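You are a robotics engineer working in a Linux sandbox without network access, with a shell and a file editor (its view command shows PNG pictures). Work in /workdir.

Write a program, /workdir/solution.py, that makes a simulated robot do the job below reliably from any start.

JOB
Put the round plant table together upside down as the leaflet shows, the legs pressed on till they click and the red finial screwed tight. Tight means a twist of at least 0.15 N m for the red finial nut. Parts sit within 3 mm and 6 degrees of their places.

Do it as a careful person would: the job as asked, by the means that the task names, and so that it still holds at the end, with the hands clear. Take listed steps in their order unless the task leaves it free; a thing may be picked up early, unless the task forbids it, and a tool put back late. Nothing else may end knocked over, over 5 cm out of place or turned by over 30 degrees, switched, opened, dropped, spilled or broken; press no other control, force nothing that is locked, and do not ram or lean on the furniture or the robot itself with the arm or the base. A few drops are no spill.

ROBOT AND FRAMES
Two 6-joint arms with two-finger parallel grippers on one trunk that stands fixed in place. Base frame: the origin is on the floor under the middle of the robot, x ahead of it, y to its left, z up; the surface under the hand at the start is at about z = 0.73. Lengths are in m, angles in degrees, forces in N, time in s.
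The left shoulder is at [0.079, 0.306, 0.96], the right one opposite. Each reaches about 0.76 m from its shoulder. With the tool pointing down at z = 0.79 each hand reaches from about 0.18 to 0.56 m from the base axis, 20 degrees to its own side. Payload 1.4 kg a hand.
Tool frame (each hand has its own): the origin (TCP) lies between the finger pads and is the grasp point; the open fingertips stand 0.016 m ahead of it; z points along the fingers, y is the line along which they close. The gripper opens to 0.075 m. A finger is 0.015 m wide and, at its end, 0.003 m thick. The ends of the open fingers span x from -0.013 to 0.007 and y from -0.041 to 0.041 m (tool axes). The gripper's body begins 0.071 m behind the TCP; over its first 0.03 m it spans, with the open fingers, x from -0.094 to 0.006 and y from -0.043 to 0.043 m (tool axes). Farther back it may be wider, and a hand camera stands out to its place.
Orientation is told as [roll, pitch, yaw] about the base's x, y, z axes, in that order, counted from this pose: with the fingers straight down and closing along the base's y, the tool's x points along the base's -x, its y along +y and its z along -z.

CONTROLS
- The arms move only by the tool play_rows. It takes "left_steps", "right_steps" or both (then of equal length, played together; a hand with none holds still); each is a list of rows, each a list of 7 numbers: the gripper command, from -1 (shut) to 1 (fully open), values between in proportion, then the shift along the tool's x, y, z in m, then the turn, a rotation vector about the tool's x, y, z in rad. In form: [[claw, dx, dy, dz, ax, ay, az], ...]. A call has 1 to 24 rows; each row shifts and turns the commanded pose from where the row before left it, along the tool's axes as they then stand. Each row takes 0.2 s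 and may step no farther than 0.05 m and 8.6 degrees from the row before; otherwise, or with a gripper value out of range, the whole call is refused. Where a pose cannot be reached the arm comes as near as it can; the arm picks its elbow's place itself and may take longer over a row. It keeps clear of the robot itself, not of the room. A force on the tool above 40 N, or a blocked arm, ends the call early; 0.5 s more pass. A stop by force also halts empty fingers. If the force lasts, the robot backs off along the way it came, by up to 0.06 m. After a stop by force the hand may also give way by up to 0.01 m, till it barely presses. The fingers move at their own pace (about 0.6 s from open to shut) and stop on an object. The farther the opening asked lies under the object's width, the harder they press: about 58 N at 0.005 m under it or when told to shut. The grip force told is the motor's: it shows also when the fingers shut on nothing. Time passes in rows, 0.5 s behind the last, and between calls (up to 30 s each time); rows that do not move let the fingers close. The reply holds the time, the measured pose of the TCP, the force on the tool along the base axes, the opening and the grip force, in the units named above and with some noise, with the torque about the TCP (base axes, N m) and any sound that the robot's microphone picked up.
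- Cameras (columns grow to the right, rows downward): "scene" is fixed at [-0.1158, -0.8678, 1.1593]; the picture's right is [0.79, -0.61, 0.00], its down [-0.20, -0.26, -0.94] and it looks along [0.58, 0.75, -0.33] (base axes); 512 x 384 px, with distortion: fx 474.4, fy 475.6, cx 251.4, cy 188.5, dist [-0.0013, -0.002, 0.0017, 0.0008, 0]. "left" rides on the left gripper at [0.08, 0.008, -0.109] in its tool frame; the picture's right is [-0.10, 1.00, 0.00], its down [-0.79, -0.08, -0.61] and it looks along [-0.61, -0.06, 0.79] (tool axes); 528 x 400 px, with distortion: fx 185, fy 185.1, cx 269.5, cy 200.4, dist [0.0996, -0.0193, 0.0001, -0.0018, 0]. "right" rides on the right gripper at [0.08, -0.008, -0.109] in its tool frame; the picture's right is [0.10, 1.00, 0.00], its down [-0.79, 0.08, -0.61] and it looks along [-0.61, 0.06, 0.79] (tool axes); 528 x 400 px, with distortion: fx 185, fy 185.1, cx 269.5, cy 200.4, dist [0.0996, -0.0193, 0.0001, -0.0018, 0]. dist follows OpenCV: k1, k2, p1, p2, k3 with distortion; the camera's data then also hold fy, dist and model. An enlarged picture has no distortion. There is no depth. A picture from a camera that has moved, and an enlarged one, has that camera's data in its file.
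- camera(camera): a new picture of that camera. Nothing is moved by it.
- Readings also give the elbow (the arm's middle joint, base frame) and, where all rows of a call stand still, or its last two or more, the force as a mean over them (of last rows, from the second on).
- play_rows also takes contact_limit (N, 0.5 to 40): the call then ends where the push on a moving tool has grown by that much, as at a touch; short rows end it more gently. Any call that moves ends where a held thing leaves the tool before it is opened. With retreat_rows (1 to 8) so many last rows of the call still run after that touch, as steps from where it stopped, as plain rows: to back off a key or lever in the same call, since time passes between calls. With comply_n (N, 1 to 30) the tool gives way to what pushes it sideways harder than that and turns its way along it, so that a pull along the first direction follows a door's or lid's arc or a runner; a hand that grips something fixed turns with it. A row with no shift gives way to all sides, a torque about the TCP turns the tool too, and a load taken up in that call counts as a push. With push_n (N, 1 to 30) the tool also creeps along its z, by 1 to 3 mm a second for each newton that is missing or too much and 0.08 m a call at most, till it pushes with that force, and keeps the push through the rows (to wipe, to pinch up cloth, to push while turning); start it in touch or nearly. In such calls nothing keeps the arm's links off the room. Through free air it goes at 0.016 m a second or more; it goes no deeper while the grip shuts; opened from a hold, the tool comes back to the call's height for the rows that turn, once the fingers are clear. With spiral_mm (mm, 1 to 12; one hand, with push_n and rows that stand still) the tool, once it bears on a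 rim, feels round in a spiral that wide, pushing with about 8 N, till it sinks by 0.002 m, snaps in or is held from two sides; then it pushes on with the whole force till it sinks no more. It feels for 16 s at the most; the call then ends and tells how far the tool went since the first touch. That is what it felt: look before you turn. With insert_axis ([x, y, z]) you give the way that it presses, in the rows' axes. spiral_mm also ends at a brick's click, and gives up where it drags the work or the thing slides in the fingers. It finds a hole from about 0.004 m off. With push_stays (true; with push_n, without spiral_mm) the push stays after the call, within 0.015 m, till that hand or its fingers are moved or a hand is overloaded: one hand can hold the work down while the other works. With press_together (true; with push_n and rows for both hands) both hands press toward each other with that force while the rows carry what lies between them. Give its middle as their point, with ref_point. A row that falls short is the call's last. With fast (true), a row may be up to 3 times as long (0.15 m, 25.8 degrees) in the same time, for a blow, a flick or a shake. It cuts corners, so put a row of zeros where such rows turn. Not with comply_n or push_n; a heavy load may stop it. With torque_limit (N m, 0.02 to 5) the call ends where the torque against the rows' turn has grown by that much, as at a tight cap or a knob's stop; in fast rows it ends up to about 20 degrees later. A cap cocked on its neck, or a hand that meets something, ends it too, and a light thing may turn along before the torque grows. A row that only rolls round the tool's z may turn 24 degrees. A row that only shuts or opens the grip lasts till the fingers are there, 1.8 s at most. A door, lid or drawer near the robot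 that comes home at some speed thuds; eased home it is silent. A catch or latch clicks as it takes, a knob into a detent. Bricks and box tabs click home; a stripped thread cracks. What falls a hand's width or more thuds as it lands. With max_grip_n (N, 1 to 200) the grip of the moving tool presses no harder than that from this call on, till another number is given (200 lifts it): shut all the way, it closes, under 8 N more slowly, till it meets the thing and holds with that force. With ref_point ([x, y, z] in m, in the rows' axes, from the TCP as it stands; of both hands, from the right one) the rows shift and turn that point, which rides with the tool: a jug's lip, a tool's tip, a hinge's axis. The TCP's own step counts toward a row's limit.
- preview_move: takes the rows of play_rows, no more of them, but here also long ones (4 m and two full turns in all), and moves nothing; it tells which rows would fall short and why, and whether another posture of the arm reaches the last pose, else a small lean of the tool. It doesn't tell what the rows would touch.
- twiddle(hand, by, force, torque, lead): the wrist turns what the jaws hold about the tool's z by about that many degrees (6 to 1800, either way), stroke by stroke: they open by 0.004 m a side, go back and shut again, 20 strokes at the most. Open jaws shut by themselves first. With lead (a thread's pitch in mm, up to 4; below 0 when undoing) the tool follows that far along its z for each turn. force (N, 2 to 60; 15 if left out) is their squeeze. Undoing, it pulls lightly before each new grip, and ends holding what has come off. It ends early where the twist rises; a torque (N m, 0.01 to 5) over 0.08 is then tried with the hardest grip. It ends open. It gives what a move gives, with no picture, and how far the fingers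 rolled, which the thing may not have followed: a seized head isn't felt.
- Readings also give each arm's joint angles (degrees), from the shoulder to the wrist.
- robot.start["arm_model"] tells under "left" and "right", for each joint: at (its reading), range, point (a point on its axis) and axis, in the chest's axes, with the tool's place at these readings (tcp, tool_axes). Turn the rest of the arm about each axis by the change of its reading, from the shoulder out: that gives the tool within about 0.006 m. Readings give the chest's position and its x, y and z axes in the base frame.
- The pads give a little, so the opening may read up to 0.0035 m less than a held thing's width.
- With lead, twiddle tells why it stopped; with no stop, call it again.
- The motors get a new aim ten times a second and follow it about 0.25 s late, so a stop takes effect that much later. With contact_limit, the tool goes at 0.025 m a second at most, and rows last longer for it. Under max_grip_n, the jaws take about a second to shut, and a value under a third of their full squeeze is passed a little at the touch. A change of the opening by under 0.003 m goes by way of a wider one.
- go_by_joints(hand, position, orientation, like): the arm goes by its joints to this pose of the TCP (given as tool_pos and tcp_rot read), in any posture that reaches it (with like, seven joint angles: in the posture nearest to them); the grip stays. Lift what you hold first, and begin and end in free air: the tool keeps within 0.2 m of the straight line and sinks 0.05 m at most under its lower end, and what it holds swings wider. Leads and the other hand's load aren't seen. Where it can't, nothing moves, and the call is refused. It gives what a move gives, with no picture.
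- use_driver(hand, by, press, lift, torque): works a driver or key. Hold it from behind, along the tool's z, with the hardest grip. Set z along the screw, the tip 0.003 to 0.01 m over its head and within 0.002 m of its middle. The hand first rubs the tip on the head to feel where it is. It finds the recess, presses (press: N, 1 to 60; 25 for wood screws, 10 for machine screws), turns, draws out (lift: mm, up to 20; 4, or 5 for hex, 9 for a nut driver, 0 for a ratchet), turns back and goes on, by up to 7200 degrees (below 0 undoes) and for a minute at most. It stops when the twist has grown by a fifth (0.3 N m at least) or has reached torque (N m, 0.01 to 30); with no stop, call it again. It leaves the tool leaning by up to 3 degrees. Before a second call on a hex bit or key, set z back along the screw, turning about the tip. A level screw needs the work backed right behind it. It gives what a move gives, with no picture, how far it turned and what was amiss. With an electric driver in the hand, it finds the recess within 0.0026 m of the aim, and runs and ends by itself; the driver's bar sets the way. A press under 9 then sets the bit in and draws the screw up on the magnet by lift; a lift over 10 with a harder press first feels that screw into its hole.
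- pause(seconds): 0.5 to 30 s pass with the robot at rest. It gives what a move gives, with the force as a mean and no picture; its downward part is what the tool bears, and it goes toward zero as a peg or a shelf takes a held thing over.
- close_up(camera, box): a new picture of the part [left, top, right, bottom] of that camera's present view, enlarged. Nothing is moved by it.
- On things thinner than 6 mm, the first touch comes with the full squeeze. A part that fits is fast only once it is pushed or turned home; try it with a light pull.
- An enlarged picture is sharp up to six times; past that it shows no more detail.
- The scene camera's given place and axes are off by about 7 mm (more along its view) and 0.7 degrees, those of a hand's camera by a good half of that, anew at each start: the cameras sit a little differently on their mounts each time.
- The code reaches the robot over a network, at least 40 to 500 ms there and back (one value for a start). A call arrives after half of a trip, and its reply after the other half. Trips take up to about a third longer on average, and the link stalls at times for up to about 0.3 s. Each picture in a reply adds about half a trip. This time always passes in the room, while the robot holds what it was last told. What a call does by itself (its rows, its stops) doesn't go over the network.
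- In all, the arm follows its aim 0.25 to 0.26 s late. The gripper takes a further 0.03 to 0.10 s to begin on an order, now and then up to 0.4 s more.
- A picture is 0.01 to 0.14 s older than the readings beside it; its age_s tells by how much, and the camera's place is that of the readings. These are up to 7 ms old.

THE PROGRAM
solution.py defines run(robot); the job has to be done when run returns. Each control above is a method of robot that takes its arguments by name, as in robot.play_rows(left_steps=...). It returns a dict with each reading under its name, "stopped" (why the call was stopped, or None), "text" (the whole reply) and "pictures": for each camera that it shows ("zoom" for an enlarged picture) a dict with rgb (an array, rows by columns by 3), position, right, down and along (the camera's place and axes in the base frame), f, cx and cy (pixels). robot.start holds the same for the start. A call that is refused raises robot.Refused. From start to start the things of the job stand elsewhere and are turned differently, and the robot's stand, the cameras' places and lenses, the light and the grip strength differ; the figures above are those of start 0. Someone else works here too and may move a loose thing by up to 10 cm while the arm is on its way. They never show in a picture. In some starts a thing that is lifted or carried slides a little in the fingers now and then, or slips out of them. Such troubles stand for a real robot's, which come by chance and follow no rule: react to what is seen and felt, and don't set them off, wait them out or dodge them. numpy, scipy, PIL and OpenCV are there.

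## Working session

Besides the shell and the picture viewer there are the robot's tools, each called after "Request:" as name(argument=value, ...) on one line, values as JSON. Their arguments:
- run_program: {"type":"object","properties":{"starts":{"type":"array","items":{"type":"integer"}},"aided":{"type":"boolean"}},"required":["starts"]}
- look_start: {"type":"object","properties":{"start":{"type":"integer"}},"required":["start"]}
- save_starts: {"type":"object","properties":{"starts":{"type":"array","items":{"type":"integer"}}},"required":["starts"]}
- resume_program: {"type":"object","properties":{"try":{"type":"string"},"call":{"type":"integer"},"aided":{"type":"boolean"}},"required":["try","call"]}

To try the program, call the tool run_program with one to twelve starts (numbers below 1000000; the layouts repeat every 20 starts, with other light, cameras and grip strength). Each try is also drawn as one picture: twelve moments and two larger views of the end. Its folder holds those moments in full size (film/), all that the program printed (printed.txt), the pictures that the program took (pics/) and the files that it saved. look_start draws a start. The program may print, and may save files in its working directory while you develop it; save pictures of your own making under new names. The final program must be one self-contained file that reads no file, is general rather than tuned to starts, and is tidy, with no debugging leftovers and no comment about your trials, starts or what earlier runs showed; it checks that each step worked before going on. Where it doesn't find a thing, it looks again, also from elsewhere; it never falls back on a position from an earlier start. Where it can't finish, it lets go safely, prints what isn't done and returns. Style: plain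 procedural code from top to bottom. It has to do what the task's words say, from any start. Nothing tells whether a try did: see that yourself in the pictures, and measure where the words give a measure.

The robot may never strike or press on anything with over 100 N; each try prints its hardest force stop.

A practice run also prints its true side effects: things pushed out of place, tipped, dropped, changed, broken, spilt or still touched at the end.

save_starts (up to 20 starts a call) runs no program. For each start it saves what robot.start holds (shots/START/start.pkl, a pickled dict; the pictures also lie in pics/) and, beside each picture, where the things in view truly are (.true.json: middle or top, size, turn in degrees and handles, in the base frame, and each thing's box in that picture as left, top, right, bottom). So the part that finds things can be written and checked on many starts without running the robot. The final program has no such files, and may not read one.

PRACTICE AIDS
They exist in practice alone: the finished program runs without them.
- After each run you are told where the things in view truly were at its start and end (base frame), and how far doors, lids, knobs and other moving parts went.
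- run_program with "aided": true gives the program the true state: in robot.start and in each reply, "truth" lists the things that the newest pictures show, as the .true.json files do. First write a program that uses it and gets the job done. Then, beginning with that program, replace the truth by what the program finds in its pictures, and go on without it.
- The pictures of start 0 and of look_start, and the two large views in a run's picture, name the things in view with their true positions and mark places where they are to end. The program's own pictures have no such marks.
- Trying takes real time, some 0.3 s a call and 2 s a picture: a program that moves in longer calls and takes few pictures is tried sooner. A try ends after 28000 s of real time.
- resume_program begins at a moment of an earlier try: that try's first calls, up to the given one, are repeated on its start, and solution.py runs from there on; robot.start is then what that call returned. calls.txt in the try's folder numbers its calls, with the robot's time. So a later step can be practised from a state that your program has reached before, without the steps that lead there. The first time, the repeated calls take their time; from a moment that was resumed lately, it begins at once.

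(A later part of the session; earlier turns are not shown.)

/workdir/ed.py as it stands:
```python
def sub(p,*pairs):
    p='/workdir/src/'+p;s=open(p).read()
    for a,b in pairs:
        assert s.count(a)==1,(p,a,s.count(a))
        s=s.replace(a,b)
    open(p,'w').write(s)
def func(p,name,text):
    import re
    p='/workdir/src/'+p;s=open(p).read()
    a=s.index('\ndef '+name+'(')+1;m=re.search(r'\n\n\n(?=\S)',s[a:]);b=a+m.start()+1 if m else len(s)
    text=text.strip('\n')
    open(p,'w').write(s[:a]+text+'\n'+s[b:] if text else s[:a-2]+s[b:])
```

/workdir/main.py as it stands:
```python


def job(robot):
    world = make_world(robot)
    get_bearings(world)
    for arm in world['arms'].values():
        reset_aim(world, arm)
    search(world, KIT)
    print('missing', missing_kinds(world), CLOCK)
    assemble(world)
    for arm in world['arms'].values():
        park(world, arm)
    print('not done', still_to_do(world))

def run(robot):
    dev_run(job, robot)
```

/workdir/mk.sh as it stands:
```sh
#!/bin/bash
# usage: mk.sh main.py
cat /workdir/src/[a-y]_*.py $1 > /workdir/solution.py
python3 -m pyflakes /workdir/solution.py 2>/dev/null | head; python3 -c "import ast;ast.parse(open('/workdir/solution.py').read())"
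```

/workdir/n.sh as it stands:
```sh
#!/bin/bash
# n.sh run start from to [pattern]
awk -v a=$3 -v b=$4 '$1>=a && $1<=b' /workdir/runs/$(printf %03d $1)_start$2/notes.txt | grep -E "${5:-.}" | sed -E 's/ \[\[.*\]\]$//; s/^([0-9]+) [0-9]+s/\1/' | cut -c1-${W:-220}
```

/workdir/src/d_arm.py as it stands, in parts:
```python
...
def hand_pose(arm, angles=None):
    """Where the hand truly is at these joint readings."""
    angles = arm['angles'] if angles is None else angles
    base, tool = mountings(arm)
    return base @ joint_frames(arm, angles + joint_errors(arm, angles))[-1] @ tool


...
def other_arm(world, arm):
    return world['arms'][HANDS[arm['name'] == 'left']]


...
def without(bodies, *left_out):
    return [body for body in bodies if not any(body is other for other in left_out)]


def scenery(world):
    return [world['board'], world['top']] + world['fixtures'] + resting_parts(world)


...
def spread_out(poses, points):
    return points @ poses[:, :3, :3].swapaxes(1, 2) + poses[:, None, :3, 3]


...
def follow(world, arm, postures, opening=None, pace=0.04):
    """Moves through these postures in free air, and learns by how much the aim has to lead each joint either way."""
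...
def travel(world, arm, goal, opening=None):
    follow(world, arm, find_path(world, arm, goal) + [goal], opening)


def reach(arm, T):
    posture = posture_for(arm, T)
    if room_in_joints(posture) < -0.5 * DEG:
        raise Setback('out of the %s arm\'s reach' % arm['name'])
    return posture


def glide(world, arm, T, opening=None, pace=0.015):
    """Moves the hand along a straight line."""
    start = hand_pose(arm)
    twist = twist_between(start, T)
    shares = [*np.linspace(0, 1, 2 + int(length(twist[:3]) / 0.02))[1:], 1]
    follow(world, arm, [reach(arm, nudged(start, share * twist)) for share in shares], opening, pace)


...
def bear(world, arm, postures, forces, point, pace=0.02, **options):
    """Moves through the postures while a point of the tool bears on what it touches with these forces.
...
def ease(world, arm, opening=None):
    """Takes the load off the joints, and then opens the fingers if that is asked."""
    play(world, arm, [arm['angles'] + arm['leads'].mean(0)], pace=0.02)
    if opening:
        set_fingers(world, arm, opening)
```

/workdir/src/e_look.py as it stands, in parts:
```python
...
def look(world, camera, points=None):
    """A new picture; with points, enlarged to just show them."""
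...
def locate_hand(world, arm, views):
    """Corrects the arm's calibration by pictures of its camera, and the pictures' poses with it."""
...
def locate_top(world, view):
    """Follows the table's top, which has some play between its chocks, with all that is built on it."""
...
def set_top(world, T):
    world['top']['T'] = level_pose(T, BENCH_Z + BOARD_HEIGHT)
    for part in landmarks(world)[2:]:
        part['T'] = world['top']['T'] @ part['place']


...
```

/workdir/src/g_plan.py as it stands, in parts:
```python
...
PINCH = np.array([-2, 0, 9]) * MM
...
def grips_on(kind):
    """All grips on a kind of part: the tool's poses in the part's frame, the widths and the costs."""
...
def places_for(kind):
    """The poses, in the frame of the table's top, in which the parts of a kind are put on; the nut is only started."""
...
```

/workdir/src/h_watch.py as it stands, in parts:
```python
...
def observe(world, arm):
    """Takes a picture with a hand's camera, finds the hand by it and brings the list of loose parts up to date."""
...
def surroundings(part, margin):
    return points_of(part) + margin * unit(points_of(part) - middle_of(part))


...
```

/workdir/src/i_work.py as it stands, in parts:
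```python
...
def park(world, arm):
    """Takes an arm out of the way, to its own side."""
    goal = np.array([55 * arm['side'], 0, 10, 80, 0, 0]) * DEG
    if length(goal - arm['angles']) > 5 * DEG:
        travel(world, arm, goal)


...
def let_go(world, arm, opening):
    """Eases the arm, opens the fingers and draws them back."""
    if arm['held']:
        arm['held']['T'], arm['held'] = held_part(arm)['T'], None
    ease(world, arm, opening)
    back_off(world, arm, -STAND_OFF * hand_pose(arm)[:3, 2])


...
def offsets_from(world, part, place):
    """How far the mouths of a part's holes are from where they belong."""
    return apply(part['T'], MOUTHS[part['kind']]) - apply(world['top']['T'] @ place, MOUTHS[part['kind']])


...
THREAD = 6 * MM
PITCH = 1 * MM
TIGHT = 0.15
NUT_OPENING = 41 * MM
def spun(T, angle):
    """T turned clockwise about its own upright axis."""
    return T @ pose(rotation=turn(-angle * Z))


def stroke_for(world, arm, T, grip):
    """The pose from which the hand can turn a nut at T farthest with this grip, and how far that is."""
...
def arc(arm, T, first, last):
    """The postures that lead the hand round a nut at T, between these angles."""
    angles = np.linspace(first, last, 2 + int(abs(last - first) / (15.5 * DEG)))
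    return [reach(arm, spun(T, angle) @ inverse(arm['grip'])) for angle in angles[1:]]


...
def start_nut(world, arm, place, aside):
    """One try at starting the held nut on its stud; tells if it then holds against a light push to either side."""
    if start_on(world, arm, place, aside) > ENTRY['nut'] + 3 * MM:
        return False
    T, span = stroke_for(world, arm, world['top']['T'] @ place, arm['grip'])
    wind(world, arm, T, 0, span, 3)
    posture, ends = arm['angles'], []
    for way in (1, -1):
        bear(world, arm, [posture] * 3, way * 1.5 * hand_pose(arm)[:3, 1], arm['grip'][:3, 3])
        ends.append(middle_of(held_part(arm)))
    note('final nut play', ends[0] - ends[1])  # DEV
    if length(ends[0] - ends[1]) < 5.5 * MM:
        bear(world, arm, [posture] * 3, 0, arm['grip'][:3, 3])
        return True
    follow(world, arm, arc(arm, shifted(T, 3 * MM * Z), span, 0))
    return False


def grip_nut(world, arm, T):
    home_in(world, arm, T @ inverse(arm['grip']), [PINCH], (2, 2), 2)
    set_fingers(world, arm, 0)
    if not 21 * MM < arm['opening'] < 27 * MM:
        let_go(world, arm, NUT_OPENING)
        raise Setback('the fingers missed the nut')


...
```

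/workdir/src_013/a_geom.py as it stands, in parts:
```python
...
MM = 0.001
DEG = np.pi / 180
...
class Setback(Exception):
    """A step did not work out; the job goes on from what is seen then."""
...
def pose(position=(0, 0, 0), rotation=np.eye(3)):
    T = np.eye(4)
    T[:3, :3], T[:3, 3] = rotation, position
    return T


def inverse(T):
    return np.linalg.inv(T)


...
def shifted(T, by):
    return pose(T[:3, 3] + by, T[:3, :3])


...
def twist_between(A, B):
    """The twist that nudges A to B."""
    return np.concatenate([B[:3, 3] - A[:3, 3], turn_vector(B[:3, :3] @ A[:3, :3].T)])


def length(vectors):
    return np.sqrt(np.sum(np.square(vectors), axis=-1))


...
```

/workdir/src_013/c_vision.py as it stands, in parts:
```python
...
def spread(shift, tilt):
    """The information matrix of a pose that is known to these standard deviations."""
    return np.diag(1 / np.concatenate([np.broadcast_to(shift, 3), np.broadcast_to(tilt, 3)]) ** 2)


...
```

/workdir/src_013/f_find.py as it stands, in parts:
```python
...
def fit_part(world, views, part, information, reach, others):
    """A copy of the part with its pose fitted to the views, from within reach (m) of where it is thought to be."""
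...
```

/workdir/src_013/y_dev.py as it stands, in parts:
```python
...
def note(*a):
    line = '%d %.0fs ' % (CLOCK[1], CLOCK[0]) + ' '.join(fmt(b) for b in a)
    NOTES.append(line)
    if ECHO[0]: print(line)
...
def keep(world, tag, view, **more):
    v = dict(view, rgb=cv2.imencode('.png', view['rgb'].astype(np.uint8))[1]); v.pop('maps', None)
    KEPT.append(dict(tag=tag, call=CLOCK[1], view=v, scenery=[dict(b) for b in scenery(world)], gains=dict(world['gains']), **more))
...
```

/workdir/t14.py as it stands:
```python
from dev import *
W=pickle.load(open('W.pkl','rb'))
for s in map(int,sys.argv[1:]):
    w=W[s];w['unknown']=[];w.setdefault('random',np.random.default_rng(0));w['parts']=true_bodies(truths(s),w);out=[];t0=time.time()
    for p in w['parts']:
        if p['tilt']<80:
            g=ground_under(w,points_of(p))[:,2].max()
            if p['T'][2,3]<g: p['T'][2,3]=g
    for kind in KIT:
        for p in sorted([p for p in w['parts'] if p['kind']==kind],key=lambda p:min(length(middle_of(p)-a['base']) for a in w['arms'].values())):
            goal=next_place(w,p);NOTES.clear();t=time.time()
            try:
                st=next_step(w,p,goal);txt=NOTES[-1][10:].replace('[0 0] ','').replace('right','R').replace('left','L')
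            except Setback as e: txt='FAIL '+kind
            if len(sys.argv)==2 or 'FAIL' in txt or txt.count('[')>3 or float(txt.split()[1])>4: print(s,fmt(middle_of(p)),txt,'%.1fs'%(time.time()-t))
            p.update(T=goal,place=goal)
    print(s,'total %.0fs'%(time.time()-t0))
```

Request:
resume_program(try="013_start11", call=278, aided=true)

```text
start 11: the program ran to its end; ended at 846 s after 268 calls; force stops 0; side effects: none; picture: runs/016_start11/film.png
truly, at the start (base frame, m): walnut apron rail middle [0.211, -0.339, 0.745], turned -98.0 degrees; walnut bun foot middle [0.394, 0.224, 0.749], turned -53.0 degrees; walnut apron rail middle [0.485, -0.448, 0.754], turned 87.0 degrees; walnut bun foot middle [0.475, 0.336, 0.74], turned 177.0 degrees; walnut apron rail middle [0.552, -0.328, 0.754], turned 175.0 degrees; walnut bun foot middle [0.58, 0.007, 0.74], turned -62.0 degrees; walnut apron rail middle [0.573, -0.466, 0.751], turned 175.0 degrees; walnut bun foot middle [0.276, 0.247, 0.749], turned -47.0 degrees; stretcher with the stud middle [0.37, -0.355, 0.756], turned -90.0 degrees; stretcher with the middle hole middle [0.305, -0.355, 0.753], turned -90.0 degrees; turned table leg middle [0.49, 0.265, 0.817], turned -90.0 degrees; turned table leg middle [0.49, 0.203, 0.817], turned -90.0 degrees; turned table leg middle [0.49, 0.141, 0.817], turned -90.0 degrees; turned table leg middle [0.49, 0.079, 0.817], turned -90.0 degrees; red finial nut middle [0.584, -0.04, 0.739], turned 179.0 degrees; round plant table top middle [0.405, -0.09, 0.755], turned -90.0 degrees
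truly, at the end (base frame, m): walnut apron rail middle [0.463, -0.093, 0.77], turned -93.0 degrees; walnut bun foot middle [0.394, 0.224, 0.749], turned -53.0 degrees; walnut apron rail middle [0.406, -0.03, 0.77], turned 177.0 degrees; walnut bun foot middle [0.475, 0.336, 0.74], turned 177.0 degrees; walnut apron rail middle [0.4, -0.15, 0.77], turned 177.0 degrees; walnut bun foot middle [0.58, 0.007, 0.74], turned -62.0 degrees; walnut apron rail middle [0.343, -0.087, 0.77], turned -93.0 degrees; walnut bun foot middle [0.276, 0.247, 0.749], turned -47.0 degrees; stretcher with the stud middle [0.404, -0.09, 0.9], turned -138.0 degrees; stretcher with the middle hole middle [0.404, -0.09, 0.896], turned -48.0 degrees; turned table leg middle [0.46, -0.153, 0.833], turned -77.0 degrees; turned table leg middle [0.34, -0.147, 0.833], turned -138.0 degrees; turned table leg middle [0.466, -0.033, 0.833], turned -93.0 degrees; turned table leg middle [0.346, -0.027, 0.833], turned -93.0 degrees; red finial nut middle [0.404, -0.09, 0.911], turned 149.0 degrees; round plant table top middle [0.403, -0.09, 0.755], turned -93.0 degrees
Setback: the nut is not down and tight
Setback: the nut is not down and tight
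Setback: the nut is not down and tight
Setback: the nut is not down and tight
Setback: the nut is not down and tight
Setback: the nut is not down and tight
Setback: the nut is not down and tight
not done ['tightening']
calls 268 pics 20 real 982 cpu 13
```

```bash
cd /workdir && W=150 ./n.sh 16 11 0 9999 "stroke|wind|final|SETBACK|confirm|=====|TEXT|press" | sed 's/TEXT play_rows stopped in \(row [0-9]*\).*/STOP \1/' | head -90
```

```text
0 ===== nut <582.7 -45.5 730.2 yaw -0.1 tilt 4.7>
20 press -5 (-0.0 -0.0 -1.0) [(0.0 0.5 -1.7)] (0.4 0.0 6.5)
21 wind 150 0.07 0.11 <-0.4 -0.4 -1.4 yaw -150.4 tilt 0.3>
23 final nut play (2.2 2.3 -0.3)
28 confirm upper False [(-0.2 0.3 0.4) (-0.1 0.4 0.5)] 0.834 0.592
28 confirm lower False [(1.7 -1.2 -1.5) (0.9 -0.5 -0.8)] 0.864 0.844
28 confirm nut True [(-0.3 -0.4 -0.6)] 0.922 1
28 ===== tighten
28 stroke right 150 <-0.6 0.0 19.4 yaw 180.0 tilt 172.5>
33 wind 150 0.06 0.063 <1.1 1.0 -0.2 yaw -149.6 tilt 0.4>
40 wind 150 0.1 0.0748 <1.0 -0.0 -1.7 yaw -149.8 tilt 0.2>
46 wind 150 0.05 0.0321 <0.8 0.6 0.2 yaw -149.7 tilt 0.3>
53 wind 150 0.07 0.0504 <1.3 0.5 -2.0 yaw -149.3 tilt 0.2>
60 wind 150 0.02 0.0183 <1.5 1.0 -3.8 yaw -149.5 tilt 0.3>
65 wind 150 0.09 0.0717 <1.9 1.4 -0.9 yaw -149.4 tilt 0.1>
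72 wind 150 0.05 0.0505 <-0.6 0.3 -0.8 yaw -149.6 tilt 0.7>
78 wind 150 0.03 0.0132 <-0.7 -0.0 -0.7 yaw -149.4 tilt 0.6>
84 wind 150 0.03 0.0237 <1.0 1.2 -2.1 yaw -149.3 tilt 0.6>
89 wind 150 0.01 0.000215 <2.6 1.7 -0.9 yaw -149.2 tilt 0.1>
94 wind 150 0.06 0.0705 <3.3 2.9 -1.6 yaw -149.4 tilt 0.1>
99 wind 150 0.09 0.0953 <1.9 1.9 -0.6 yaw -149.3 tilt 0.2>
105 wind 150 0.14 0.134 <1.4 1.6 -2.3 yaw -148.4 tilt 0.3>
110 wind 4.5 0.07 0.0713 <-0.5 1.9 -1.8 yaw -4.1 tilt 0.4>
111 STOP row 20
112 wind 145 -0.06 -0.0625 <2.2 2.2 -1.6 yaw -145.3 tilt 0.2>
113 STOP row 1
114 wind 146 0.01 0.0155 <2.0 2.3 -1.2 yaw -146.0 tilt 0.3>
120 STOP row 1
121 wind 0.71 -0.01 -0.0085 <-1.3 0.8 -0.7 yaw -0.7 tilt 0.5>
122 STOP row 1
123 wind 1.67 0.02 0.0203 <-1.4 0.5 -0.6 yaw -1.7 tilt 0.4>
124 STOP row 1
125 wind 2.17 -0.01 -0.0131 <-1.4 0.7 -0.8 yaw -2.2 tilt 0.5>
126 STOP row 1
127 wind 3.06 -0.01 -0.01 <-1.2 0.5 -0.5 yaw -3.1 tilt 0.4>
128 STOP row 1
129 wind 4.15 0 -0.00348 <-1.0 0.4 -0.4 yaw -4.1 tilt 0.4>
133 final tight [-0.119 -0.0413 -0.0652 -0.0364 -0.0699 -0.0667 -0.0602] 2.11e+03 (0.1 -0.1 -0.0) 0.922
133 SETBACK the nut is not down and tight
133 ===== tighten
133 stroke right 150 <-0.6 0.0 19.4 yaw 180.0 tilt 172.5>
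139 STOP row 2
140 wind 2.24 -0.02 -0.0203 <0.2 -0.5 0.3 yaw -2.2 tilt 0.2>
141 STOP row 1
142 wind 2.96 -0.01 -0.012 <0.2 -1.1 0.3 yaw -3.0 tilt 0.4>
143 STOP row 1
144 wind 3.25 -0.01 -0.0105 <0.1 -1.1 0.3 yaw -3.3 tilt 0.3>
145 STOP row 1
146 wind 3.85 0.01 0.00999 <0.4 -1.3 0.3 yaw -3.9 tilt 0.3>
147 STOP row 1
148 wind 4.45 0.06 0.06 <0.4 -1.1 0.2 yaw -4.4 tilt 0.3>
149 STOP row 1
150 wind 4.86 0.02 0.0196 <0.3 -1.2 0.3 yaw -4.9 tilt 0.3>
151 STOP row 1
152 wind 5.25 0.01 0.0106 <0.3 -1.2 0.3 yaw -5.3 tilt 0.3>
156 final tight [-0.0771 -0.0688 -0.0673 -0.0468 0.00321 -0.0372 -0.0461] 2.12e+03 (-0.1 0.0 -0.4) 0.903
156 SETBACK the nut is not down and tight
156 ===== tighten
156 stroke right 150 <0.7 0.0 19.1 yaw 180.0 tilt 165.0>
162 STOP row 2
163 wind 2.07 -0.03 -0.0273 <-1.4 1.9 0.4 yaw -2.1 tilt 0.3>
164 STOP row 1
165 wind 3.28 0.01 0.0151 <-0.8 1.5 0.0 yaw -3.3 tilt 0.2>
166 STOP row 1
167 wind 4.13 -0.04 -0.0466 <-1.3 1.8 0.0 yaw -4.1 tilt 0.4>
168 STOP row 1
169 wind 5.52 -0.03 -0.0303 <-1.7 2.1 0.2 yaw -5.5 tilt 0.5>
170 STOP row 1
171 wind 6.49 0.01 0.0135 <-1.8 2.1 0.0 yaw -6.5 tilt 0.4>
172 STOP row 1
173 wind 7.65 -0.01 -0.0117 <-1.6 1.5 -0.1 yaw -7.6 tilt 0.4>
174 STOP row 1
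175 wind 8.02 -0.02 -0.0159 <-1.7 1.6 -0.1 yaw -8.0 tilt 0.4>
179 final tight [-0.084 -0.0416 -0.103 -0.087 -0.0433 -0.0684 -0.0727] 2.14e+03 (-0.1 -0.4 0.3) 0.923
179 SETBACK the nut is not down and tight
179 ===== tighten
179 stroke right 150 <0.7 0.0 19.1 yaw 180.0 tilt 165.0>
184 STOP row 2
185 wind 2.73 -0.03 -0.0273 <0.7 1.1 0.5 yaw -2.7 tilt 0.5>
186 STOP row 1
187 wind 3.56 0.02 0.0192 <0.7 1.1 0.3 yaw -3.6 tilt 0.4>
188 STOP row 1
189 wind 4.1 0.05 0.0479 <0.7 0.9 0.3 yaw -4.1 tilt 0.4>
190 STOP row 1
191 wind 4.19 0 -0.00392 <0.7 0.9 0.3 yaw -4.2 tilt 0.4>
192 STOP row 1
193 wind 4.68 0.02 0.0193 <0.8 0.9 0.3 yaw -4.7 tilt 0.3>
194 STOP row 1
195 wind 4.99 0.01 0.0113 <0.8 0.8 0.3 yaw -5.0 tilt 0.3>
196 STOP row 1
```

```bash
cd /workdir && export OMP_NUM_THREADS=1 && python3 - <<'E'
from ed import *
func('i_work.py','wind','''
def wind(world, arm, T, first, last, push, **options):
    """Turns the nut at T between these angles, unless the move is stopped; tells the angle reached."""
    try:
        bear(world, arm, arc(arm, T, first, last), -push * Z, arm['grip'][:3, 3], pace=0.045, **options)
    except Stop:
        return (first + last) / 2 + twist_between(hand_pose(arm) @ arm['grip'], spun(T, (first + last) / 2))[5]
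    return last


def twist_felt(arm, T):
    return arm['torque'][2] + np.cross(hand_pose(arm)[:3, 3] - T[:3, 3], arm['force'])[2]
''')
func('i_work.py','tighten','''
def go_to_nut(world, T):
    """Brings the hand that can turn a nut at T farthest over it; tells the arm and its stroke."""
    grips = grips_on('nut')[0]
    grips = inverse(grips[np.isclose(spread_out(grips, PINCH[None])[:, 0, 2], 10.5 * MM) & (grips[:, 2, 2] < -0.75)])
    offers = [(arm, grip, *stroke_for(world, arm, T, grip)) for arm in world['arms'].values() for grip in grips]
    arm, grip, T, span = max(offers, key=lambda offer: offer[3] - offer[1][2, 2] - length(hand_pose(offer[0])[:3, 3] - T[:3, 3]))
    note('stroke', arm['name'], span / DEG, grip)  # DEV
    if span <= 0:
        raise Setback('no hand can turn the nut')
    park(world, other_arm(world, arm))
    travel(world, arm, reach(arm, T @ inverse(grip) @ pose(-0.04 * Z)), NUT_OPENING)
    locate_top(world, observe(world, arm))
    arm['grip'] = grip
    return arm, T[:3, :3], span


def tighten(world, nut):
    """Screws the started nut down stroke by stroke; once it binds, by small steps till the twist is well past tight."""
    down = shifted(places_for('nut')[0], -THREAD * Z)
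    arm, start, span = go_to_nut(world, world['top']['T'] @ down)
    glide(world, arm, pose(nut['T'][:3, 3], start) @ inverse(arm['grip']))
    # While the nut runs free, the twist that is felt is only the friction of the thread and of the joints.
    running, rises, angle, binds = nut.setdefault('running', [0.1]), [], 0, False
    while nut.setdefault('turned', 0) < 1.5 * 2 * np.pi * THREAD / PITCH:
        T = pose(nut['T'][:3, 3], start)
        if angle > span - 4 * DEG:
            ease(world, arm, NUT_OPENING)
            follow(world, arm, arc(arm, shifted(T, 2 * MM * Z), angle, 0), pace=0.045)
            angle = 0
        if arm['claw'] > -1:
            grip_nut(world, arm, T)
        before = angle
        if binds:
            # Bearing down keeps the table from turning along.
            angle = wind(world, arm, T, angle, angle + 4 * DEG, 7)
            rises.append(twist_felt(arm, T) - np.median(running))
            binds = len(rises) < 3 or max(rises[-3:]) > TIGHT / 2
        else:
            angle = wind(world, arm, T, angle, span, 4, torque_limit=0.25)
            running, rises = running + [twist_felt(arm, T)] * (angle == span), []
            binds = angle != span
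        note('wind', angle / DEG, twist_felt(arm, T), inverse(T) @ hand_pose(arm) @ arm['grip'])  # DEV
        nut.update(turned=nut['turned'] + max(angle - before, 4 * DEG), running=running)
        nut['place'] = shifted(down, max(THREAD - PITCH * nut['turned'] / (2 * np.pi), 0) * Z)
        set_top(world, world['top']['T'])
        if len(rises) > 8 or sum(rises[-2:]) / 2 > 1.5 * TIGHT:
            break
    let_go(world, arm, NUT_OPENING)
    view = look(world, arm['name'], surroundings(nut, 0.04))
    locate_hand(world, arm, [view])
    locate_top(world, view)
    fit = fit_part(world, [view], nut, spread((0.5 * MM, 0.5 * MM, 2 * MM), DEG), 0.004, without(scenery(world), nut))
    note('final tight', rises, nut['turned'] / DEG, offsets_from(world, fit, down)[0], fit['share'])  # DEV
    keep(world, 'confirm', view, part=dict(nut), best=fit)  # DEV
    if sum(rises[-2:]) / 2 < TIGHT or offsets_from(world, fit, down)[0, 2] > 2 * MM:
        raise Setback('the nut is not down and tight')
    nut['tight'] = True
''')
sub('i_work.py',("    wind(world, arm, T, 0, span, 3)\n","    wind(world, arm, T, 0, span, 3, torque_limit=0.3)\n"),
("running + [twist_felt(arm, T)] * (angle == span), []","running + [twist_felt(arm, T)] * int(angle == span), []"))
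E
./mk.sh main.py; (for s in 0 1 2 3 4 5 7 8 9 12 13 14 15 16 17 19; do python3 t14.py $s $s | awk '!a[$0]++' ; done > /tmp/plan.txt 2>&1 &) ; sed -i 's/for s in map(int,sys.argv\[1:\]):/for s in dict.fromkeys(map(int,sys.argv[1:])):/' t14.py
```

```text
(no output)
```

Request:
run_program(starts=[20,21,22,24,27,28,32,34], aided=true)

```text
start 20: the program ran to its end; ended at 700 s after 512 calls; force stops 0; side effects: none; picture: runs/017_start20/film.png
truly, at the start (base frame, m): walnut apron rail middle [0.58, -0.478, 0.751], turned 172.0 degrees; walnut bun foot middle [0.243, -0.015, 0.744], turned 17.0 degrees; walnut apron rail middle [0.548, -0.317, 0.754], turned 30.0 degrees; walnut bun foot middle [0.46, 0.361, 0.74], turned 6.0 degrees; walnut apron rail middle [0.443, -0.358, 0.754], turned 175.0 degrees; walnut bun foot middle [0.423, 0.18, 0.749], turned 14.0 degrees; walnut apron rail middle [0.578, -0.417, 0.751], turned 21.0 degrees; walnut bun foot middle [0.594, 0.216, 0.74], turned 19.0 degrees; stretcher with the stud middle [0.37, -0.355, 0.756], turned -90.0 degrees; stretcher with the middle hole middle [0.305, -0.355, 0.753], turned -90.0 degrees; turned table leg middle [0.49, 0.265, 0.817], turned -90.0 degrees; turned table leg middle [0.49, 0.203, 0.817], turned -90.0 degrees; turned table leg middle [0.49, 0.141, 0.817], turned -90.0 degrees; turned table leg middle [0.49, 0.079, 0.817], turned -90.0 degrees; red finial nut middle [0.259, 0.264, 0.748], turned -81.0 degrees; round plant table top middle [0.405, -0.09, 0.755], turned -90.0 degrees
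truly, at the end (base frame, m): walnut apron rail middle [0.344, -0.089, 0.77], turned -91.0 degrees; walnut bun foot middle [0.464, -0.029, 0.912], turned -90.0 degrees; walnut apron rail middle [0.404, -0.029, 0.77], turned 0.0 degrees; walnut bun foot middle [0.344, -0.149, 0.912], turned -160.0 degrees; walnut apron rail middle [0.464, -0.089, 0.77], turned -90.0 degrees; walnut bun foot middle [0.464, -0.149, 0.912], turned 13.0 degrees; walnut apron rail middle [0.404, -0.149, 0.77], turned -1.0 degrees; walnut bun foot middle [0.343, -0.029, 0.912], turned -27.0 degrees; stretcher with the stud middle [0.404, -0.089, 0.9], turned -135.0 degrees; stretcher with the middle hole middle [0.404, -0.089, 0.896], turned -45.0 degrees; turned table leg middle [0.464, -0.149, 0.833], turned -150.0 degrees; turned table leg middle [0.344, -0.149, 0.833], turned -89.0 degrees; turned table leg middle [0.464, -0.029, 0.833], turned -75.0 degrees; turned table leg middle [0.344, -0.029, 0.833], turned 90.0 degrees; red finial nut middle [0.404, -0.089, 0.911], turned 134.0 degrees
missing [] [18.1, 10]
not done []
calls 512 pics 111 real 1270 cpu 44

start 21: the program ran to its end; ended at 407 s after 256 calls; force stops 0; side effects: none; picture: runs/017_start21/film.png
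truly, at the start (base frame, m): walnut apron rail middle [0.351, -0.31, 0.754], turned -79.0 degrees; walnut bun foot middle [0.31, 0.12, 0.749], turned -29.0 degrees; walnut apron rail middle [0.416, -0.232, 0.754], turned -179.0 degrees; walnut bun foot middle [0.593, 0.262, 0.74], turned -18.0 degrees; walnut apron rail middle [0.212, -0.33, 0.745], turned -142.0 degrees; walnut bun foot middle [0.199, 0.0, 0.74], turned 145.0 degrees; walnut apron rail middle [0.548, -0.519, 0.745], turned 53.0 degrees; walnut bun foot middle [0.241, 0.127, 0.74], turned -46.0 degrees; stretcher with the stud middle [0.397, -0.401, 0.752], turned -89.0 degrees; stretcher with the middle hole middle [0.574, -0.276, 0.736], turned 94.0 degrees; turned table leg middle [0.49, 0.265, 0.817], turned -90.0 degrees; turned table leg middle [0.49, 0.203, 0.817], turned -90.0 degrees; turned table leg middle [0.49, 0.141, 0.817], turned -90.0 degrees; turned table leg middle [0.49, 0.079, 0.817], turned -90.0 degrees; red finial nut middle [0.33, 0.271, 0.748], turned 28.0 degrees; round plant table top middle [0.405, -0.09, 0.755], turned -90.0 degrees
truly, at the end (base frame, m): walnut apron rail middle [0.405, -0.03, 0.77], turned -180.0 degrees; walnut bun foot middle [0.31, 0.12, 0.749], turned -29.0 degrees; walnut apron rail middle [0.405, -0.15, 0.77], turned 180.0 degrees; walnut bun foot middle [0.593, 0.262, 0.74], turned -18.0 degrees; walnut apron rail middle [0.464, -0.09, 0.77], turned -90.0 degrees; walnut apron rail middle [0.345, -0.09, 0.77], turned -90.0 degrees; walnut bun foot middle [0.241, 0.127, 0.74], turned -46.0 degrees; stretcher with the middle hole middle [0.567, -0.273, 0.736], turned 90.0 degrees; turned table leg middle [0.465, -0.15, 0.833], turned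 -90.0 degrees; turned table leg middle [0.345, -0.15, 0.833], turned -75.0 degrees; turned table leg middle [0.464, -0.03, 0.833], turned -75.0 degrees; turned table leg middle [0.344, -0.03, 0.833], turned 90.0 degrees; red finial nut middle [0.33, 0.271, 0.748], turned 28.0 degrees
missing [] [14.7, 8]
Setback: the lower is not where it was
Setback: the fingers missed the upper
Setback: no grip leads the upper to its place
Setback: no grip leads the upper to its place
Setback: no grip leads the upper to its place
Setback: no grip leads the upper to its place
Setback: no grip leads the upper to its place
Setback: no grip leads the upper to its place
not done ['upper', 'nut', 'tightening', 'foot', 'foot', 'foot', 'foot']
calls 256 pics 74 real 696 cpu 105

start 22: the program ran to its end; ended at 1163 s after 748 calls; force stops 0; side effects: stand finial is still touched; picture: runs/017_start22/film.png
truly, at the start (base frame, m): walnut apron rail middle [0.415, -0.531, 0.736], turned -23.0 degrees; walnut bun foot middle [0.297, 0.374, 0.74], turned 74.0 degrees; walnut apron rail middle [0.396, -0.407, 0.754], turned 90.0 degrees; walnut bun foot middle [0.572, 0.289, 0.74], turned 46.0 degrees; walnut apron rail middle [0.256, -0.187, 0.754], turned 95.0 degrees; walnut bun foot middle [0.213, -0.106, 0.74], turned 38.0 degrees; walnut apron rail middle [0.452, -0.354, 0.754], turned 125.0 degrees; walnut bun foot middle [0.569, 0.109, 0.743], turned -67.0 degrees; stretcher with the stud middle [0.48, -0.263, 0.752], turned -4.0 degrees; stretcher with the middle hole middle [0.306, -0.318, 0.745], turned -179.0 degrees; turned table leg middle [0.49, 0.265, 0.817], turned -90.0 degrees; turned table leg middle [0.49, 0.203, 0.817], turned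 -90.0 degrees; turned table leg middle [0.49, 0.141, 0.817], turned -90.0 degrees; turned table leg middle [0.49, 0.079, 0.817], turned -90.0 degrees; red finial nut middle [0.566, 0.054, 0.743], turned -174.0 degrees; round plant table top middle [0.405, -0.09, 0.755], turned -90.0 degrees
truly, at the end (base frame, m): walnut apron rail middle [0.344, -0.091, 0.77], turned 90.0 degrees; walnut bun foot middle [0.297, 0.374, 0.74], turned 74.0 degrees; walnut apron rail middle [0.404, -0.03, 0.77], turned -179.0 degrees; walnut bun foot middle [0.572, 0.289, 0.74], turned 46.0 degrees; walnut apron rail middle [0.464, -0.09, 0.77], turned -90.0 degrees; walnut apron rail middle [0.405, -0.15, 0.77], turned -180.0 degrees; walnut bun foot middle [0.569, 0.109, 0.743], turned -67.0 degrees; stretcher with the stud middle [0.405, -0.09, 0.9], turned 45.0 degrees; stretcher with the middle hole middle [0.405, -0.09, 0.896], turned -45.0 degrees; turned table leg middle [0.464, -0.15, 0.833], turned -61.0 degrees; turned table leg middle [0.344, -0.15, 0.833], turned -89.0 degrees; turned table leg middle [0.464, -0.03, 0.833], turned 121.0 degrees; turned table leg middle [0.344, -0.03, 0.833], turned 90.0 degrees; red finial nut middle [0.191, -0.482, 0.989], turned 135.0 degrees
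missing [] [17.2, 10]
Setback: out of the right arm's reach
Setback: the nut does not go on
Setback: the nut does not go on
Setback: the nut does not go on
Setback: the nut does not go on
Setback: the nut does not go on
Setback: the nut does not go on
not done ['nut', 'tightening', 'foot', 'foot', 'foot', 'foot']
calls 748 pics 139 real 1893 cpu 69

start 24: the program ran to its end; ended at 293 s after 236 calls; force stops 0; side effects: none; picture: runs/017_start24/film.png
truly, at the start (base frame, m): walnut apron rail middle [0.548, -0.333, 0.754], turned -92.0 degrees; walnut bun foot middle [0.346, 0.133, 0.749], turned 8.0 degrees; walnut apron rail middle [0.486, -0.247, 0.754], turned -163.0 degrees; walnut bun foot middle [0.582, 0.175, 0.74], turned 161.0 degrees; walnut apron rail middle [0.22, -0.239, 0.75], turned 18.0 degrees; walnut bun foot middle [0.498, 0.335, 0.74], turned 97.0 degrees; walnut apron rail middle [0.427, -0.481, 0.754], turned 114.0 degrees; walnut bun foot middle [0.258, 0.25, 0.749], turned 147.0 degrees; stretcher with the stud middle [0.37, -0.355, 0.756], turned -90.0 degrees; stretcher with the middle hole middle [0.309, -0.341, 0.753], turned 86.0 degrees; turned table leg middle [0.49, 0.265, 0.817], turned -90.0 degrees; turned table leg middle [0.49, 0.203, 0.817], turned -90.0 degrees; turned table leg middle [0.49, 0.141, 0.817], turned -90.0 degrees; turned table leg middle [0.49, 0.079, 0.817], turned -90.0 degrees; red finial nut middle [0.233, -0.024, 0.739], turned -3.0 degrees; yellow cloth middle [0.56, 0.429, 0.746], its own corners [[0.547, 0.525, 0.731], [0.475, 0.428, 0.731], [0.547, 0.339, 0.738], [0.656, 0.505, 0.732]], 30% lying open
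truly, at the end (base frame, m): walnut apron rail middle [0.401, -0.151, 0.77], turned 179.0 degrees; walnut bun foot middle [0.346, 0.133, 0.749], turned 8.0 degrees; walnut apron rail middle [0.403, -0.031, 0.77], turned 178.0 degrees; walnut bun foot middle [0.582, 0.175, 0.74], turned 161.0 degrees; walnut bun foot middle [0.498, 0.335, 0.74], turned 97.0 degrees; walnut apron rail middle [0.424, -0.482, 0.754], turned 115.0 degrees; walnut bun foot middle [0.258, 0.25, 0.749], turned 147.0 degrees; stretcher with the stud middle [0.37, -0.355, 0.756], turned -90.0 degrees; stretcher with the middle hole middle [0.309, -0.341, 0.753], turned 86.0 degrees; turned table leg middle [0.49, 0.265, 0.817], turned -90.0 degrees; turned table leg middle [0.49, 0.203, 0.817], turned -90.0 degrees; turned table leg middle [0.49, 0.141, 0.817], turned -90.0 degrees; turned table leg middle [0.49, 0.079, 0.817], turned -90.0 degrees; red finial nut middle [0.233, -0.024, 0.739], turned -3.0 degrees
missing [] [3.1, 4]
Setback: the fingers missed the rail
Setback: the rail slipped out of the fingers
Setback: the fingers missed the rail
Setback: the fingers missed the rail
Setback: the fingers missed the rail
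Setback: the fingers missed the rail
Setback: the fingers missed the rail
Setback: the fingers missed the rail
Setback: the fingers missed the rail
not done ['rail', 'leg', 'leg', 'leg', 'leg', 'lower', 'upper', 'nut', 'tightening', 'foot', 'foot', 'foot', 'foot']
calls 236 pics 73 real 396 cpu 36

start 27: the program ran to its end; ended at 753 s after 496 calls; force stops 0; side effects: none; picture: runs/017_start27/film.png
truly, at the start (base frame, m): walnut apron rail middle [0.22, 0.208, 0.75], turned 20.0 degrees; walnut bun foot middle [0.216, 0.482, 0.74], turned 172.0 degrees; walnut apron rail middle [0.444, -0.047, 0.753], turned 127.0 degrees; walnut bun foot middle [0.573, 0.531, 0.74], turned 18.0 degrees; walnut apron rail middle [0.458, 0.197, 0.754], turned 164.0 degrees; walnut bun foot middle [0.223, 0.388, 0.74], turned 37.0 degrees; walnut apron rail middle [0.686, -0.001, 0.745], turned 126.0 degrees; walnut bun foot middle [0.572, 0.364, 0.74], turned 18.0 degrees; stretcher with the stud middle [0.37, 0.095, 0.756], turned -90.0 degrees; stretcher with the middle hole middle [0.305, 0.095, 0.753], turned -90.0 degrees; turned table leg middle [0.49, 0.715, 0.817], turned -90.0 degrees; turned table leg middle [0.49, 0.653, 0.817], turned -90.0 degrees; turned table leg middle [0.49, 0.591, 0.817], turned -90.0 degrees; turned table leg middle [0.49, 0.529, 0.817], turned -90.0 degrees; red finial nut middle [0.277, 0.62, 0.748], turned -27.0 degrees; round plant table top middle [0.405, 0.36, 0.755], turned -90.0 degrees
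truly, at the end (base frame, m): walnut apron rail middle [0.464, 0.359, 0.77], turned 90.0 degrees; walnut bun foot middle [0.464, 0.3, 0.912], turned 82.0 degrees; walnut apron rail middle [0.344, 0.36, 0.77], turned -90.0 degrees; walnut bun foot middle [0.573, 0.531, 0.74], turned 18.0 degrees; walnut apron rail middle [0.405, 0.42, 0.77], turned 180.0 degrees; walnut bun foot middle [0.464, 0.419, 0.912], turned 97.0 degrees; walnut apron rail middle [0.404, 0.3, 0.77], turned 180.0 degrees; walnut bun foot middle [0.344, 0.42, 0.912], turned 18.0 degrees; stretcher with the stud middle [0.404, 0.36, 0.9], turned 44.0 degrees; stretcher with the middle hole middle [0.405, 0.36, 0.896], turned -45.0 degrees; turned table leg middle [0.344, 0.3, 0.833], turned -90.0 degrees; turned table leg middle [0.344, 0.42, 0.833], turned -90.0 degrees; turned table leg middle [0.464, 0.299, 0.833], turned -90.0 degrees; turned table leg middle [0.464, 0.419, 0.833], turned -91.0 degrees; red finial nut middle [0.404, 0.36, 0.911], turned 53.0 degrees; round plant table top middle [0.404, 0.36, 0.755], turned -90.0 degrees
missing [] [21.2, 12]
Setback: out of the left arm's reach
Setback: no grip leads the foot to its place
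Setback: no grip leads the foot to its place
Setback: no grip leads the foot to its place
Setback: no grip leads the foot to its place
Setback: no grip leads the foot to its place
Setback: no grip leads the foot to its place
Setback: no grip leads the foot to its place
not done ['foot']
calls 496 pics 117 real 1320 cpu 83

start 28: the program ran to its end; ended at 991 s after 658 calls; force stops 0; side effects: none; picture: runs/017_start28/film.png
truly, at the start (base frame, m): walnut apron rail middle [0.567, -0.496, 0.752], turned 123.0 degrees; walnut bun foot middle [0.366, 0.287, 0.749], turned -121.0 degrees; walnut apron rail middle [0.339, -0.407, 0.754], turned 90.0 degrees; walnut bun foot middle [0.361, 0.392, 0.74], turned 60.0 degrees; walnut apron rail middle [0.574, -0.367, 0.751], turned -11.0 degrees; walnut bun foot middle [0.259, 0.162, 0.749], turned -79.0 degrees; walnut apron rail middle [0.551, -0.332, 0.754], turned -180.0 degrees; walnut bun foot middle [0.334, 0.073, 0.749], turned 98.0 degrees; stretcher with the stud middle [0.37, -0.355, 0.756], turned -90.0 degrees; stretcher with the middle hole middle [0.305, -0.355, 0.753], turned -90.0 degrees; turned table leg middle [0.49, 0.265, 0.817], turned -90.0 degrees; turned table leg middle [0.49, 0.203, 0.817], turned -90.0 degrees; turned table leg middle [0.49, 0.141, 0.817], turned -90.0 degrees; turned table leg middle [0.49, 0.079, 0.817], turned -90.0 degrees; red finial nut middle [0.6, 0.221, 0.739], turned -141.0 degrees; round plant table top middle [0.405, -0.09, 0.755], turned -90.0 degrees
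truly, at the end (base frame, m): walnut apron rail middle [0.344, -0.09, 0.77], turned -90.0 degrees; walnut bun foot middle [0.344, -0.149, 0.912], turned 91.0 degrees; walnut apron rail middle [0.464, -0.089, 0.77], turned -90.0 degrees; walnut bun foot middle [0.464, -0.029, 0.912], turned -119.0 degrees; walnut apron rail middle [0.404, -0.03, 0.77], turned 0.0 degrees; walnut bun foot middle [0.465, -0.149, 0.912], turned 135.0 degrees; walnut apron rail middle [0.405, -0.15, 0.77], turned -180.0 degrees; walnut bun foot middle [0.344, -0.03, 0.912], turned -21.0 degrees; stretcher with the stud middle [0.404, -0.089, 0.9], turned 46.0 degrees; stretcher with the middle hole middle [0.404, -0.089, 0.896], turned -45.0 degrees; turned table leg middle [0.464, -0.149, 0.833], turned -75.0 degrees; turned table leg middle [0.344, -0.15, 0.833], turned -62.0 degrees; turned table leg middle [0.464, -0.029, 0.833], turned -75.0 degrees; turned table leg middle [0.344, -0.03, 0.833], turned 45.0 degrees; red finial nut middle [0.404, -0.089, 0.911], turned -159.0 degrees; yellow cloth middle [0.56, 0.429, 0.746], its own corners [[0.547, 0.525, 0.731], [0.475, 0.428, 0.731], [0.547, 0.339, 0.738], [0.656, 0.505, 0.732]], 30% lying open
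missing [] [10.6, 6]
Setback: the nut is not down and tight
not done []
calls 658 pics 138 real 1703 cpu 69

start 32: the program ran to its end; ended at 1003 s after 572 calls; force stops 0; side effects: none; picture: runs/017_start32/film.png
truly, at the start (base frame, m): walnut apron rail middle [0.49, -0.32, 0.754], turned -114.0 degrees; walnut bun foot middle [0.42, 0.227, 0.749], turned 143.0 degrees; walnut apron rail middle [0.337, -0.359, 0.745], turned -85.0 degrees; walnut bun foot middle [0.43, 0.324, 0.743], turned -70.0 degrees; walnut apron rail middle [0.721, -0.381, 0.745], turned -144.0 degrees; walnut bun foot middle [0.489, 0.244, 0.749], turned -140.0 degrees; walnut apron rail middle [0.525, -0.465, 0.754], turned 0.0 degrees; walnut bun foot middle [0.673, 0.178, 0.74], turned -165.0 degrees; stretcher with the stud middle [0.384, -0.244, 0.748], turned 177.0 degrees; stretcher with the middle hole middle [0.397, -0.381, 0.753], turned 85.0 degrees; turned table leg middle [0.59, 0.265, 0.817], turned -90.0 degrees; turned table leg middle [0.59, 0.203, 0.817], turned -90.0 degrees; turned table leg middle [0.59, 0.141, 0.817], turned -90.0 degrees; turned table leg middle [0.59, 0.079, 0.817], turned -90.0 degrees; red finial nut middle [0.486, 0.365, 0.739], turned -147.0 degrees; round plant table top middle [0.505, -0.09, 0.755], turned -90.0 degrees
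truly, at the end (base frame, m): walnut apron rail middle [0.504, -0.032, 0.77], turned -179.0 degrees; walnut bun foot middle [0.566, -0.151, 0.912], turned 144.0 degrees; walnut apron rail middle [0.565, -0.092, 0.77], turned -89.0 degrees; walnut bun foot middle [0.564, -0.031, 0.912], turned 135.0 degrees; walnut apron rail middle [0.445, -0.093, 0.77], turned -89.0 degrees; walnut bun foot middle [0.445, -0.153, 0.912], turned -124.0 degrees; walnut apron rail middle [0.506, -0.152, 0.77], turned 1.0 degrees; walnut bun foot middle [0.673, 0.178, 0.74], turned -165.0 degrees; stretcher with the stud middle [0.504, -0.092, 0.9], turned -134.0 degrees; stretcher with the middle hole middle [0.504, -0.092, 0.896], turned 136.0 degrees; turned table leg middle [0.566, -0.151, 0.833], turned -58.0 degrees; turned table leg middle [0.564, -0.031, 0.833], turned -179.0 degrees; turned table leg middle [0.446, -0.153, 0.833], turned -88.0 degrees; turned table leg middle [0.444, -0.033, 0.833], turned -88.0 degrees; red finial nut middle [0.504, -0.092, 0.911], turned 66.0 degrees
missing [] [3.8, 4]
Setback: no grip leads the foot to its place
Setback: no grip leads the foot to its place
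Setback: no grip leads the foot to its place
Setback: no grip leads the foot to its place
Setback: no grip leads the foot to its place
Setback: no grip leads the foot to its place
Setback: no grip leads the foot to its place
not done ['foot']
calls 572 pics 110 real 1694 cpu 75

start 34: the program ran to its end; ended at 191 s after 88 calls; force stops 0; side effects: none; picture: runs/017_start34/film.png
truly, at the start (base frame, m): walnut apron rail middle [0.588, -0.108, 0.736], turned -83.0 degrees; walnut bun foot middle [0.293, 0.091, 0.749], turned 0.0 degrees; walnut apron rail middle [0.249, -0.341, 0.753], turned 128.0 degrees; walnut bun foot middle [0.481, 0.376, 0.74], turned 171.0 degrees; walnut apron rail middle [0.583, 0.021, 0.736], turned 77.0 degrees; walnut bun foot middle [0.353, 0.198, 0.749], turned -91.0 degrees; walnut apron rail middle [0.579, -0.495, 0.736], turned -98.0 degrees; walnut bun foot middle [0.377, 0.095, 0.749], turned -117.0 degrees; stretcher with the stud middle [0.348, -0.337, 0.753], turned 91.0 degrees; stretcher with the middle hole middle [0.22, -0.101, 0.736], turned 79.0 degrees; turned table leg middle [0.49, 0.265, 0.817], turned -90.0 degrees; turned table leg middle [0.49, 0.203, 0.817], turned -90.0 degrees; turned table leg middle [0.49, 0.141, 0.817], turned -90.0 degrees; turned table leg middle [0.49, 0.079, 0.817], turned -90.0 degrees; red finial nut middle [0.279, 0.282, 0.748], turned -139.0 degrees; round plant table top middle [0.405, -0.09, 0.755], turned -90.0 degrees
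truly, at the end (base frame, m): walnut apron rail middle [0.588, -0.108, 0.736], turned -83.0 degrees; walnut bun foot middle [0.481, 0.376, 0.74], turned 171.0 degrees; walnut apron rail middle [0.409, 0.234, 0.745], turned -26.0 degrees; walnut bun foot middle [0.353, 0.198, 0.749], turned -91.0 degrees; walnut apron rail middle [0.579, -0.495, 0.736], turned -98.0 degrees; walnut bun foot middle [0.377, 0.095, 0.749], turned -117.0 degrees; stretcher with the stud middle [0.348, -0.337, 0.753], turned 91.0 degrees; turned table leg middle [0.49, 0.265, 0.817], turned -90.0 degrees; turned table leg middle [0.49, 0.203, 0.817], turned -90.0 degrees; turned table leg middle [0.49, 0.141, 0.817], turned -90.0 degrees; turned table leg middle [0.49, 0.079, 0.817], turned -90.0 degrees; red finial nut middle [0.279, 0.282, 0.748], turned -139.0 degrees
missing [] [14.1, 8]
Setback: the rail is not where it was
Setback: out of the right arm's reach
Setback: no grip leads the rail to its place
Setback: the rail is not where it was
Setback: the rail is not where it was
Setback: the rail is not where it was
Setback: the rail has gone
not done ['rail', 'rail', 'rail', 'leg', 'leg', 'leg', 'leg', 'lower', 'upper', 'nut', 'tightening', 'foot', 'foot', 'foot', 'foot']
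calls 88 pics 40 real 282 cpu 58
```

```bash
cd /workdir; echo "--24"; W=170 ./n.sh 17 24 0 135 "=====|SETBACK|closed|examine|plan|final|forget|confirm" | sed 's/ \[[-0-9. e]*\]$//' | tail -32; W=200 ./n.sh 17 24 215 236 "home|closed|examine|plan|TEXT"
```

```text
--24
46 plan rail 2 2
49 examine rail <486.1 -248.7 739.4 yaw 17.0 tilt 0.8> -> <480.1 -250.2 748.1 yaw 17.1 tilt 6.6> True 0.804 134 0.951 0 1 0
49 plan rail 2.01 2
52 examine rail <480.1 -250.2 748.1 yaw 17.1 tilt 6.6> -> <480.0 -250.0 753.9 yaw 18.7 tilt 19.8> True 0.822 132 0.939 0 1 0
52 plan rail 2.06 2
55 examine rail <480.0 -250.0 753.9 yaw 18.7 tilt 19.8> -> <479.1 -250.6 756.1 yaw 19.6 tilt 20.7> True 0.8 134 0.911 0 1 0
60 closed 11.5 60.1 [1.3 1.4 0.4|0.03 -0.50 0.05]
62 plan rail 1.01 1
64 forget rail <479.1 -250.6 756.1 yaw 19.6 tilt 20.7>
64 SETBACK the rail slipped out of the fingers
67 ===== rail <515.8 -183.1 747.0 yaw 50.5 tilt 93.6>
67 plan rail 6.1 81
70 examine rail <515.8 -183.1 747.0 yaw 50.5 tilt 93.6> -> <516.6 -182.9 745.2 yaw 50.5 tilt 90.2> True 0.924 139 0.933 0 1 0
75 closed 28.7 60.3 [0.8 0.9 1.1|-2.17 -0.03 -1.54]
77 plan rail 5.84 23
87 plan rail 5.59 49
91 examine rail <522.6 -227.9 784.2 yaw -4.9 tilt 90.5> -> <523.8 -229.7 781.8 yaw -83.4 tilt 90.2> True 0.924 127 0.906 0 1 0
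96 closed 11.9 59.3 [3.0 1.9 1.5|0.26 -1.50 -0.20]
98 plan rail 1.31 1
107 final rail [(0.3 0.7 -0.2) (0.3 1.0 -0.1)]
111 confirm rail False [(0.5 0.0 -0.3) (0.2 0.0 -0.2)] 0.923 0.893
111 confirm rail True [(-0.0 0.3 -0.2) (-0.0 -0.2 0.4)] 0.923 0.96
111 ===== rail <547.6 -335.2 737.7 yaw 87.0 tilt 1.2>
111 plan rail 2 2
114 examine rail <547.6 -335.2 737.7 yaw 87.0 tilt 1.2> -> <547.3 -336.8 740.2 yaw 87.9 tilt 1.6> True 0.896 112 0.94 0 1 0
119 closed 12.3 60.3 [0.2 -0.2 -0.5|0.06 -0.01 0.08]
121 plan rail 1 1
131 final rail [(-0.5 -0.3 0.8) (-0.5 -0.4 0.7)]
135 confirm rail True [(-0.1 0.2 0.1) (-0.2 -0.0 -0.4)] 0.912 0.989
135 confirm rail False [(0.1 -0.3 -0.6) (0.5 -0.3 -0.9)] 0.923 0.74
135 ===== rail <417.5 -470.1 760.7 yaw 114.3 tilt 7.3>
135 plan rail 2.01 2
215 closed 0 45.8 [0.5 -0.2 -1.0|-1.28 1.00 0.27]
218 plan rail 2.3 2
221 examine rail <402.0 -476.9 799.0 yaw 137.9 tilt 50.4> -> <399.4 -481.5 797.8 yaw 136.0 tilt 49.7> True 0.702 118 0.829 0.00985 1 0 [0.595]
221 plan rail 2.37 4
224 examine rail <399.4 -481.5 797.8 yaw 136.0 tilt 49.7> -> <402.3 -475.8 801.2 yaw 136.5 tilt 50.7> True 0.719 123 0.909 0.106 1 0 [0.551]
224 plan rail 2.3 2
227 examine rail <402.3 -475.8 801.2 yaw 136.5 tilt 50.7> -> <400.6 -479.3 804.7 yaw 140.9 tilt 54.2> True 0.719 124 0.899 0.153 1 0 [0.492]
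228   home 0 (-2.7 -2.6 1.6) 1.52
229   home 1 (0.6 -1.8 1.2) 0.736
230   home 0 (1.0 -1.5 2.6) 1.63
231   home 1 (0.5 0.1 0.3) 0.427
232 closed 0 46.4 [0.9 0.3 0.6|-1.67 1.30 1.26]
```

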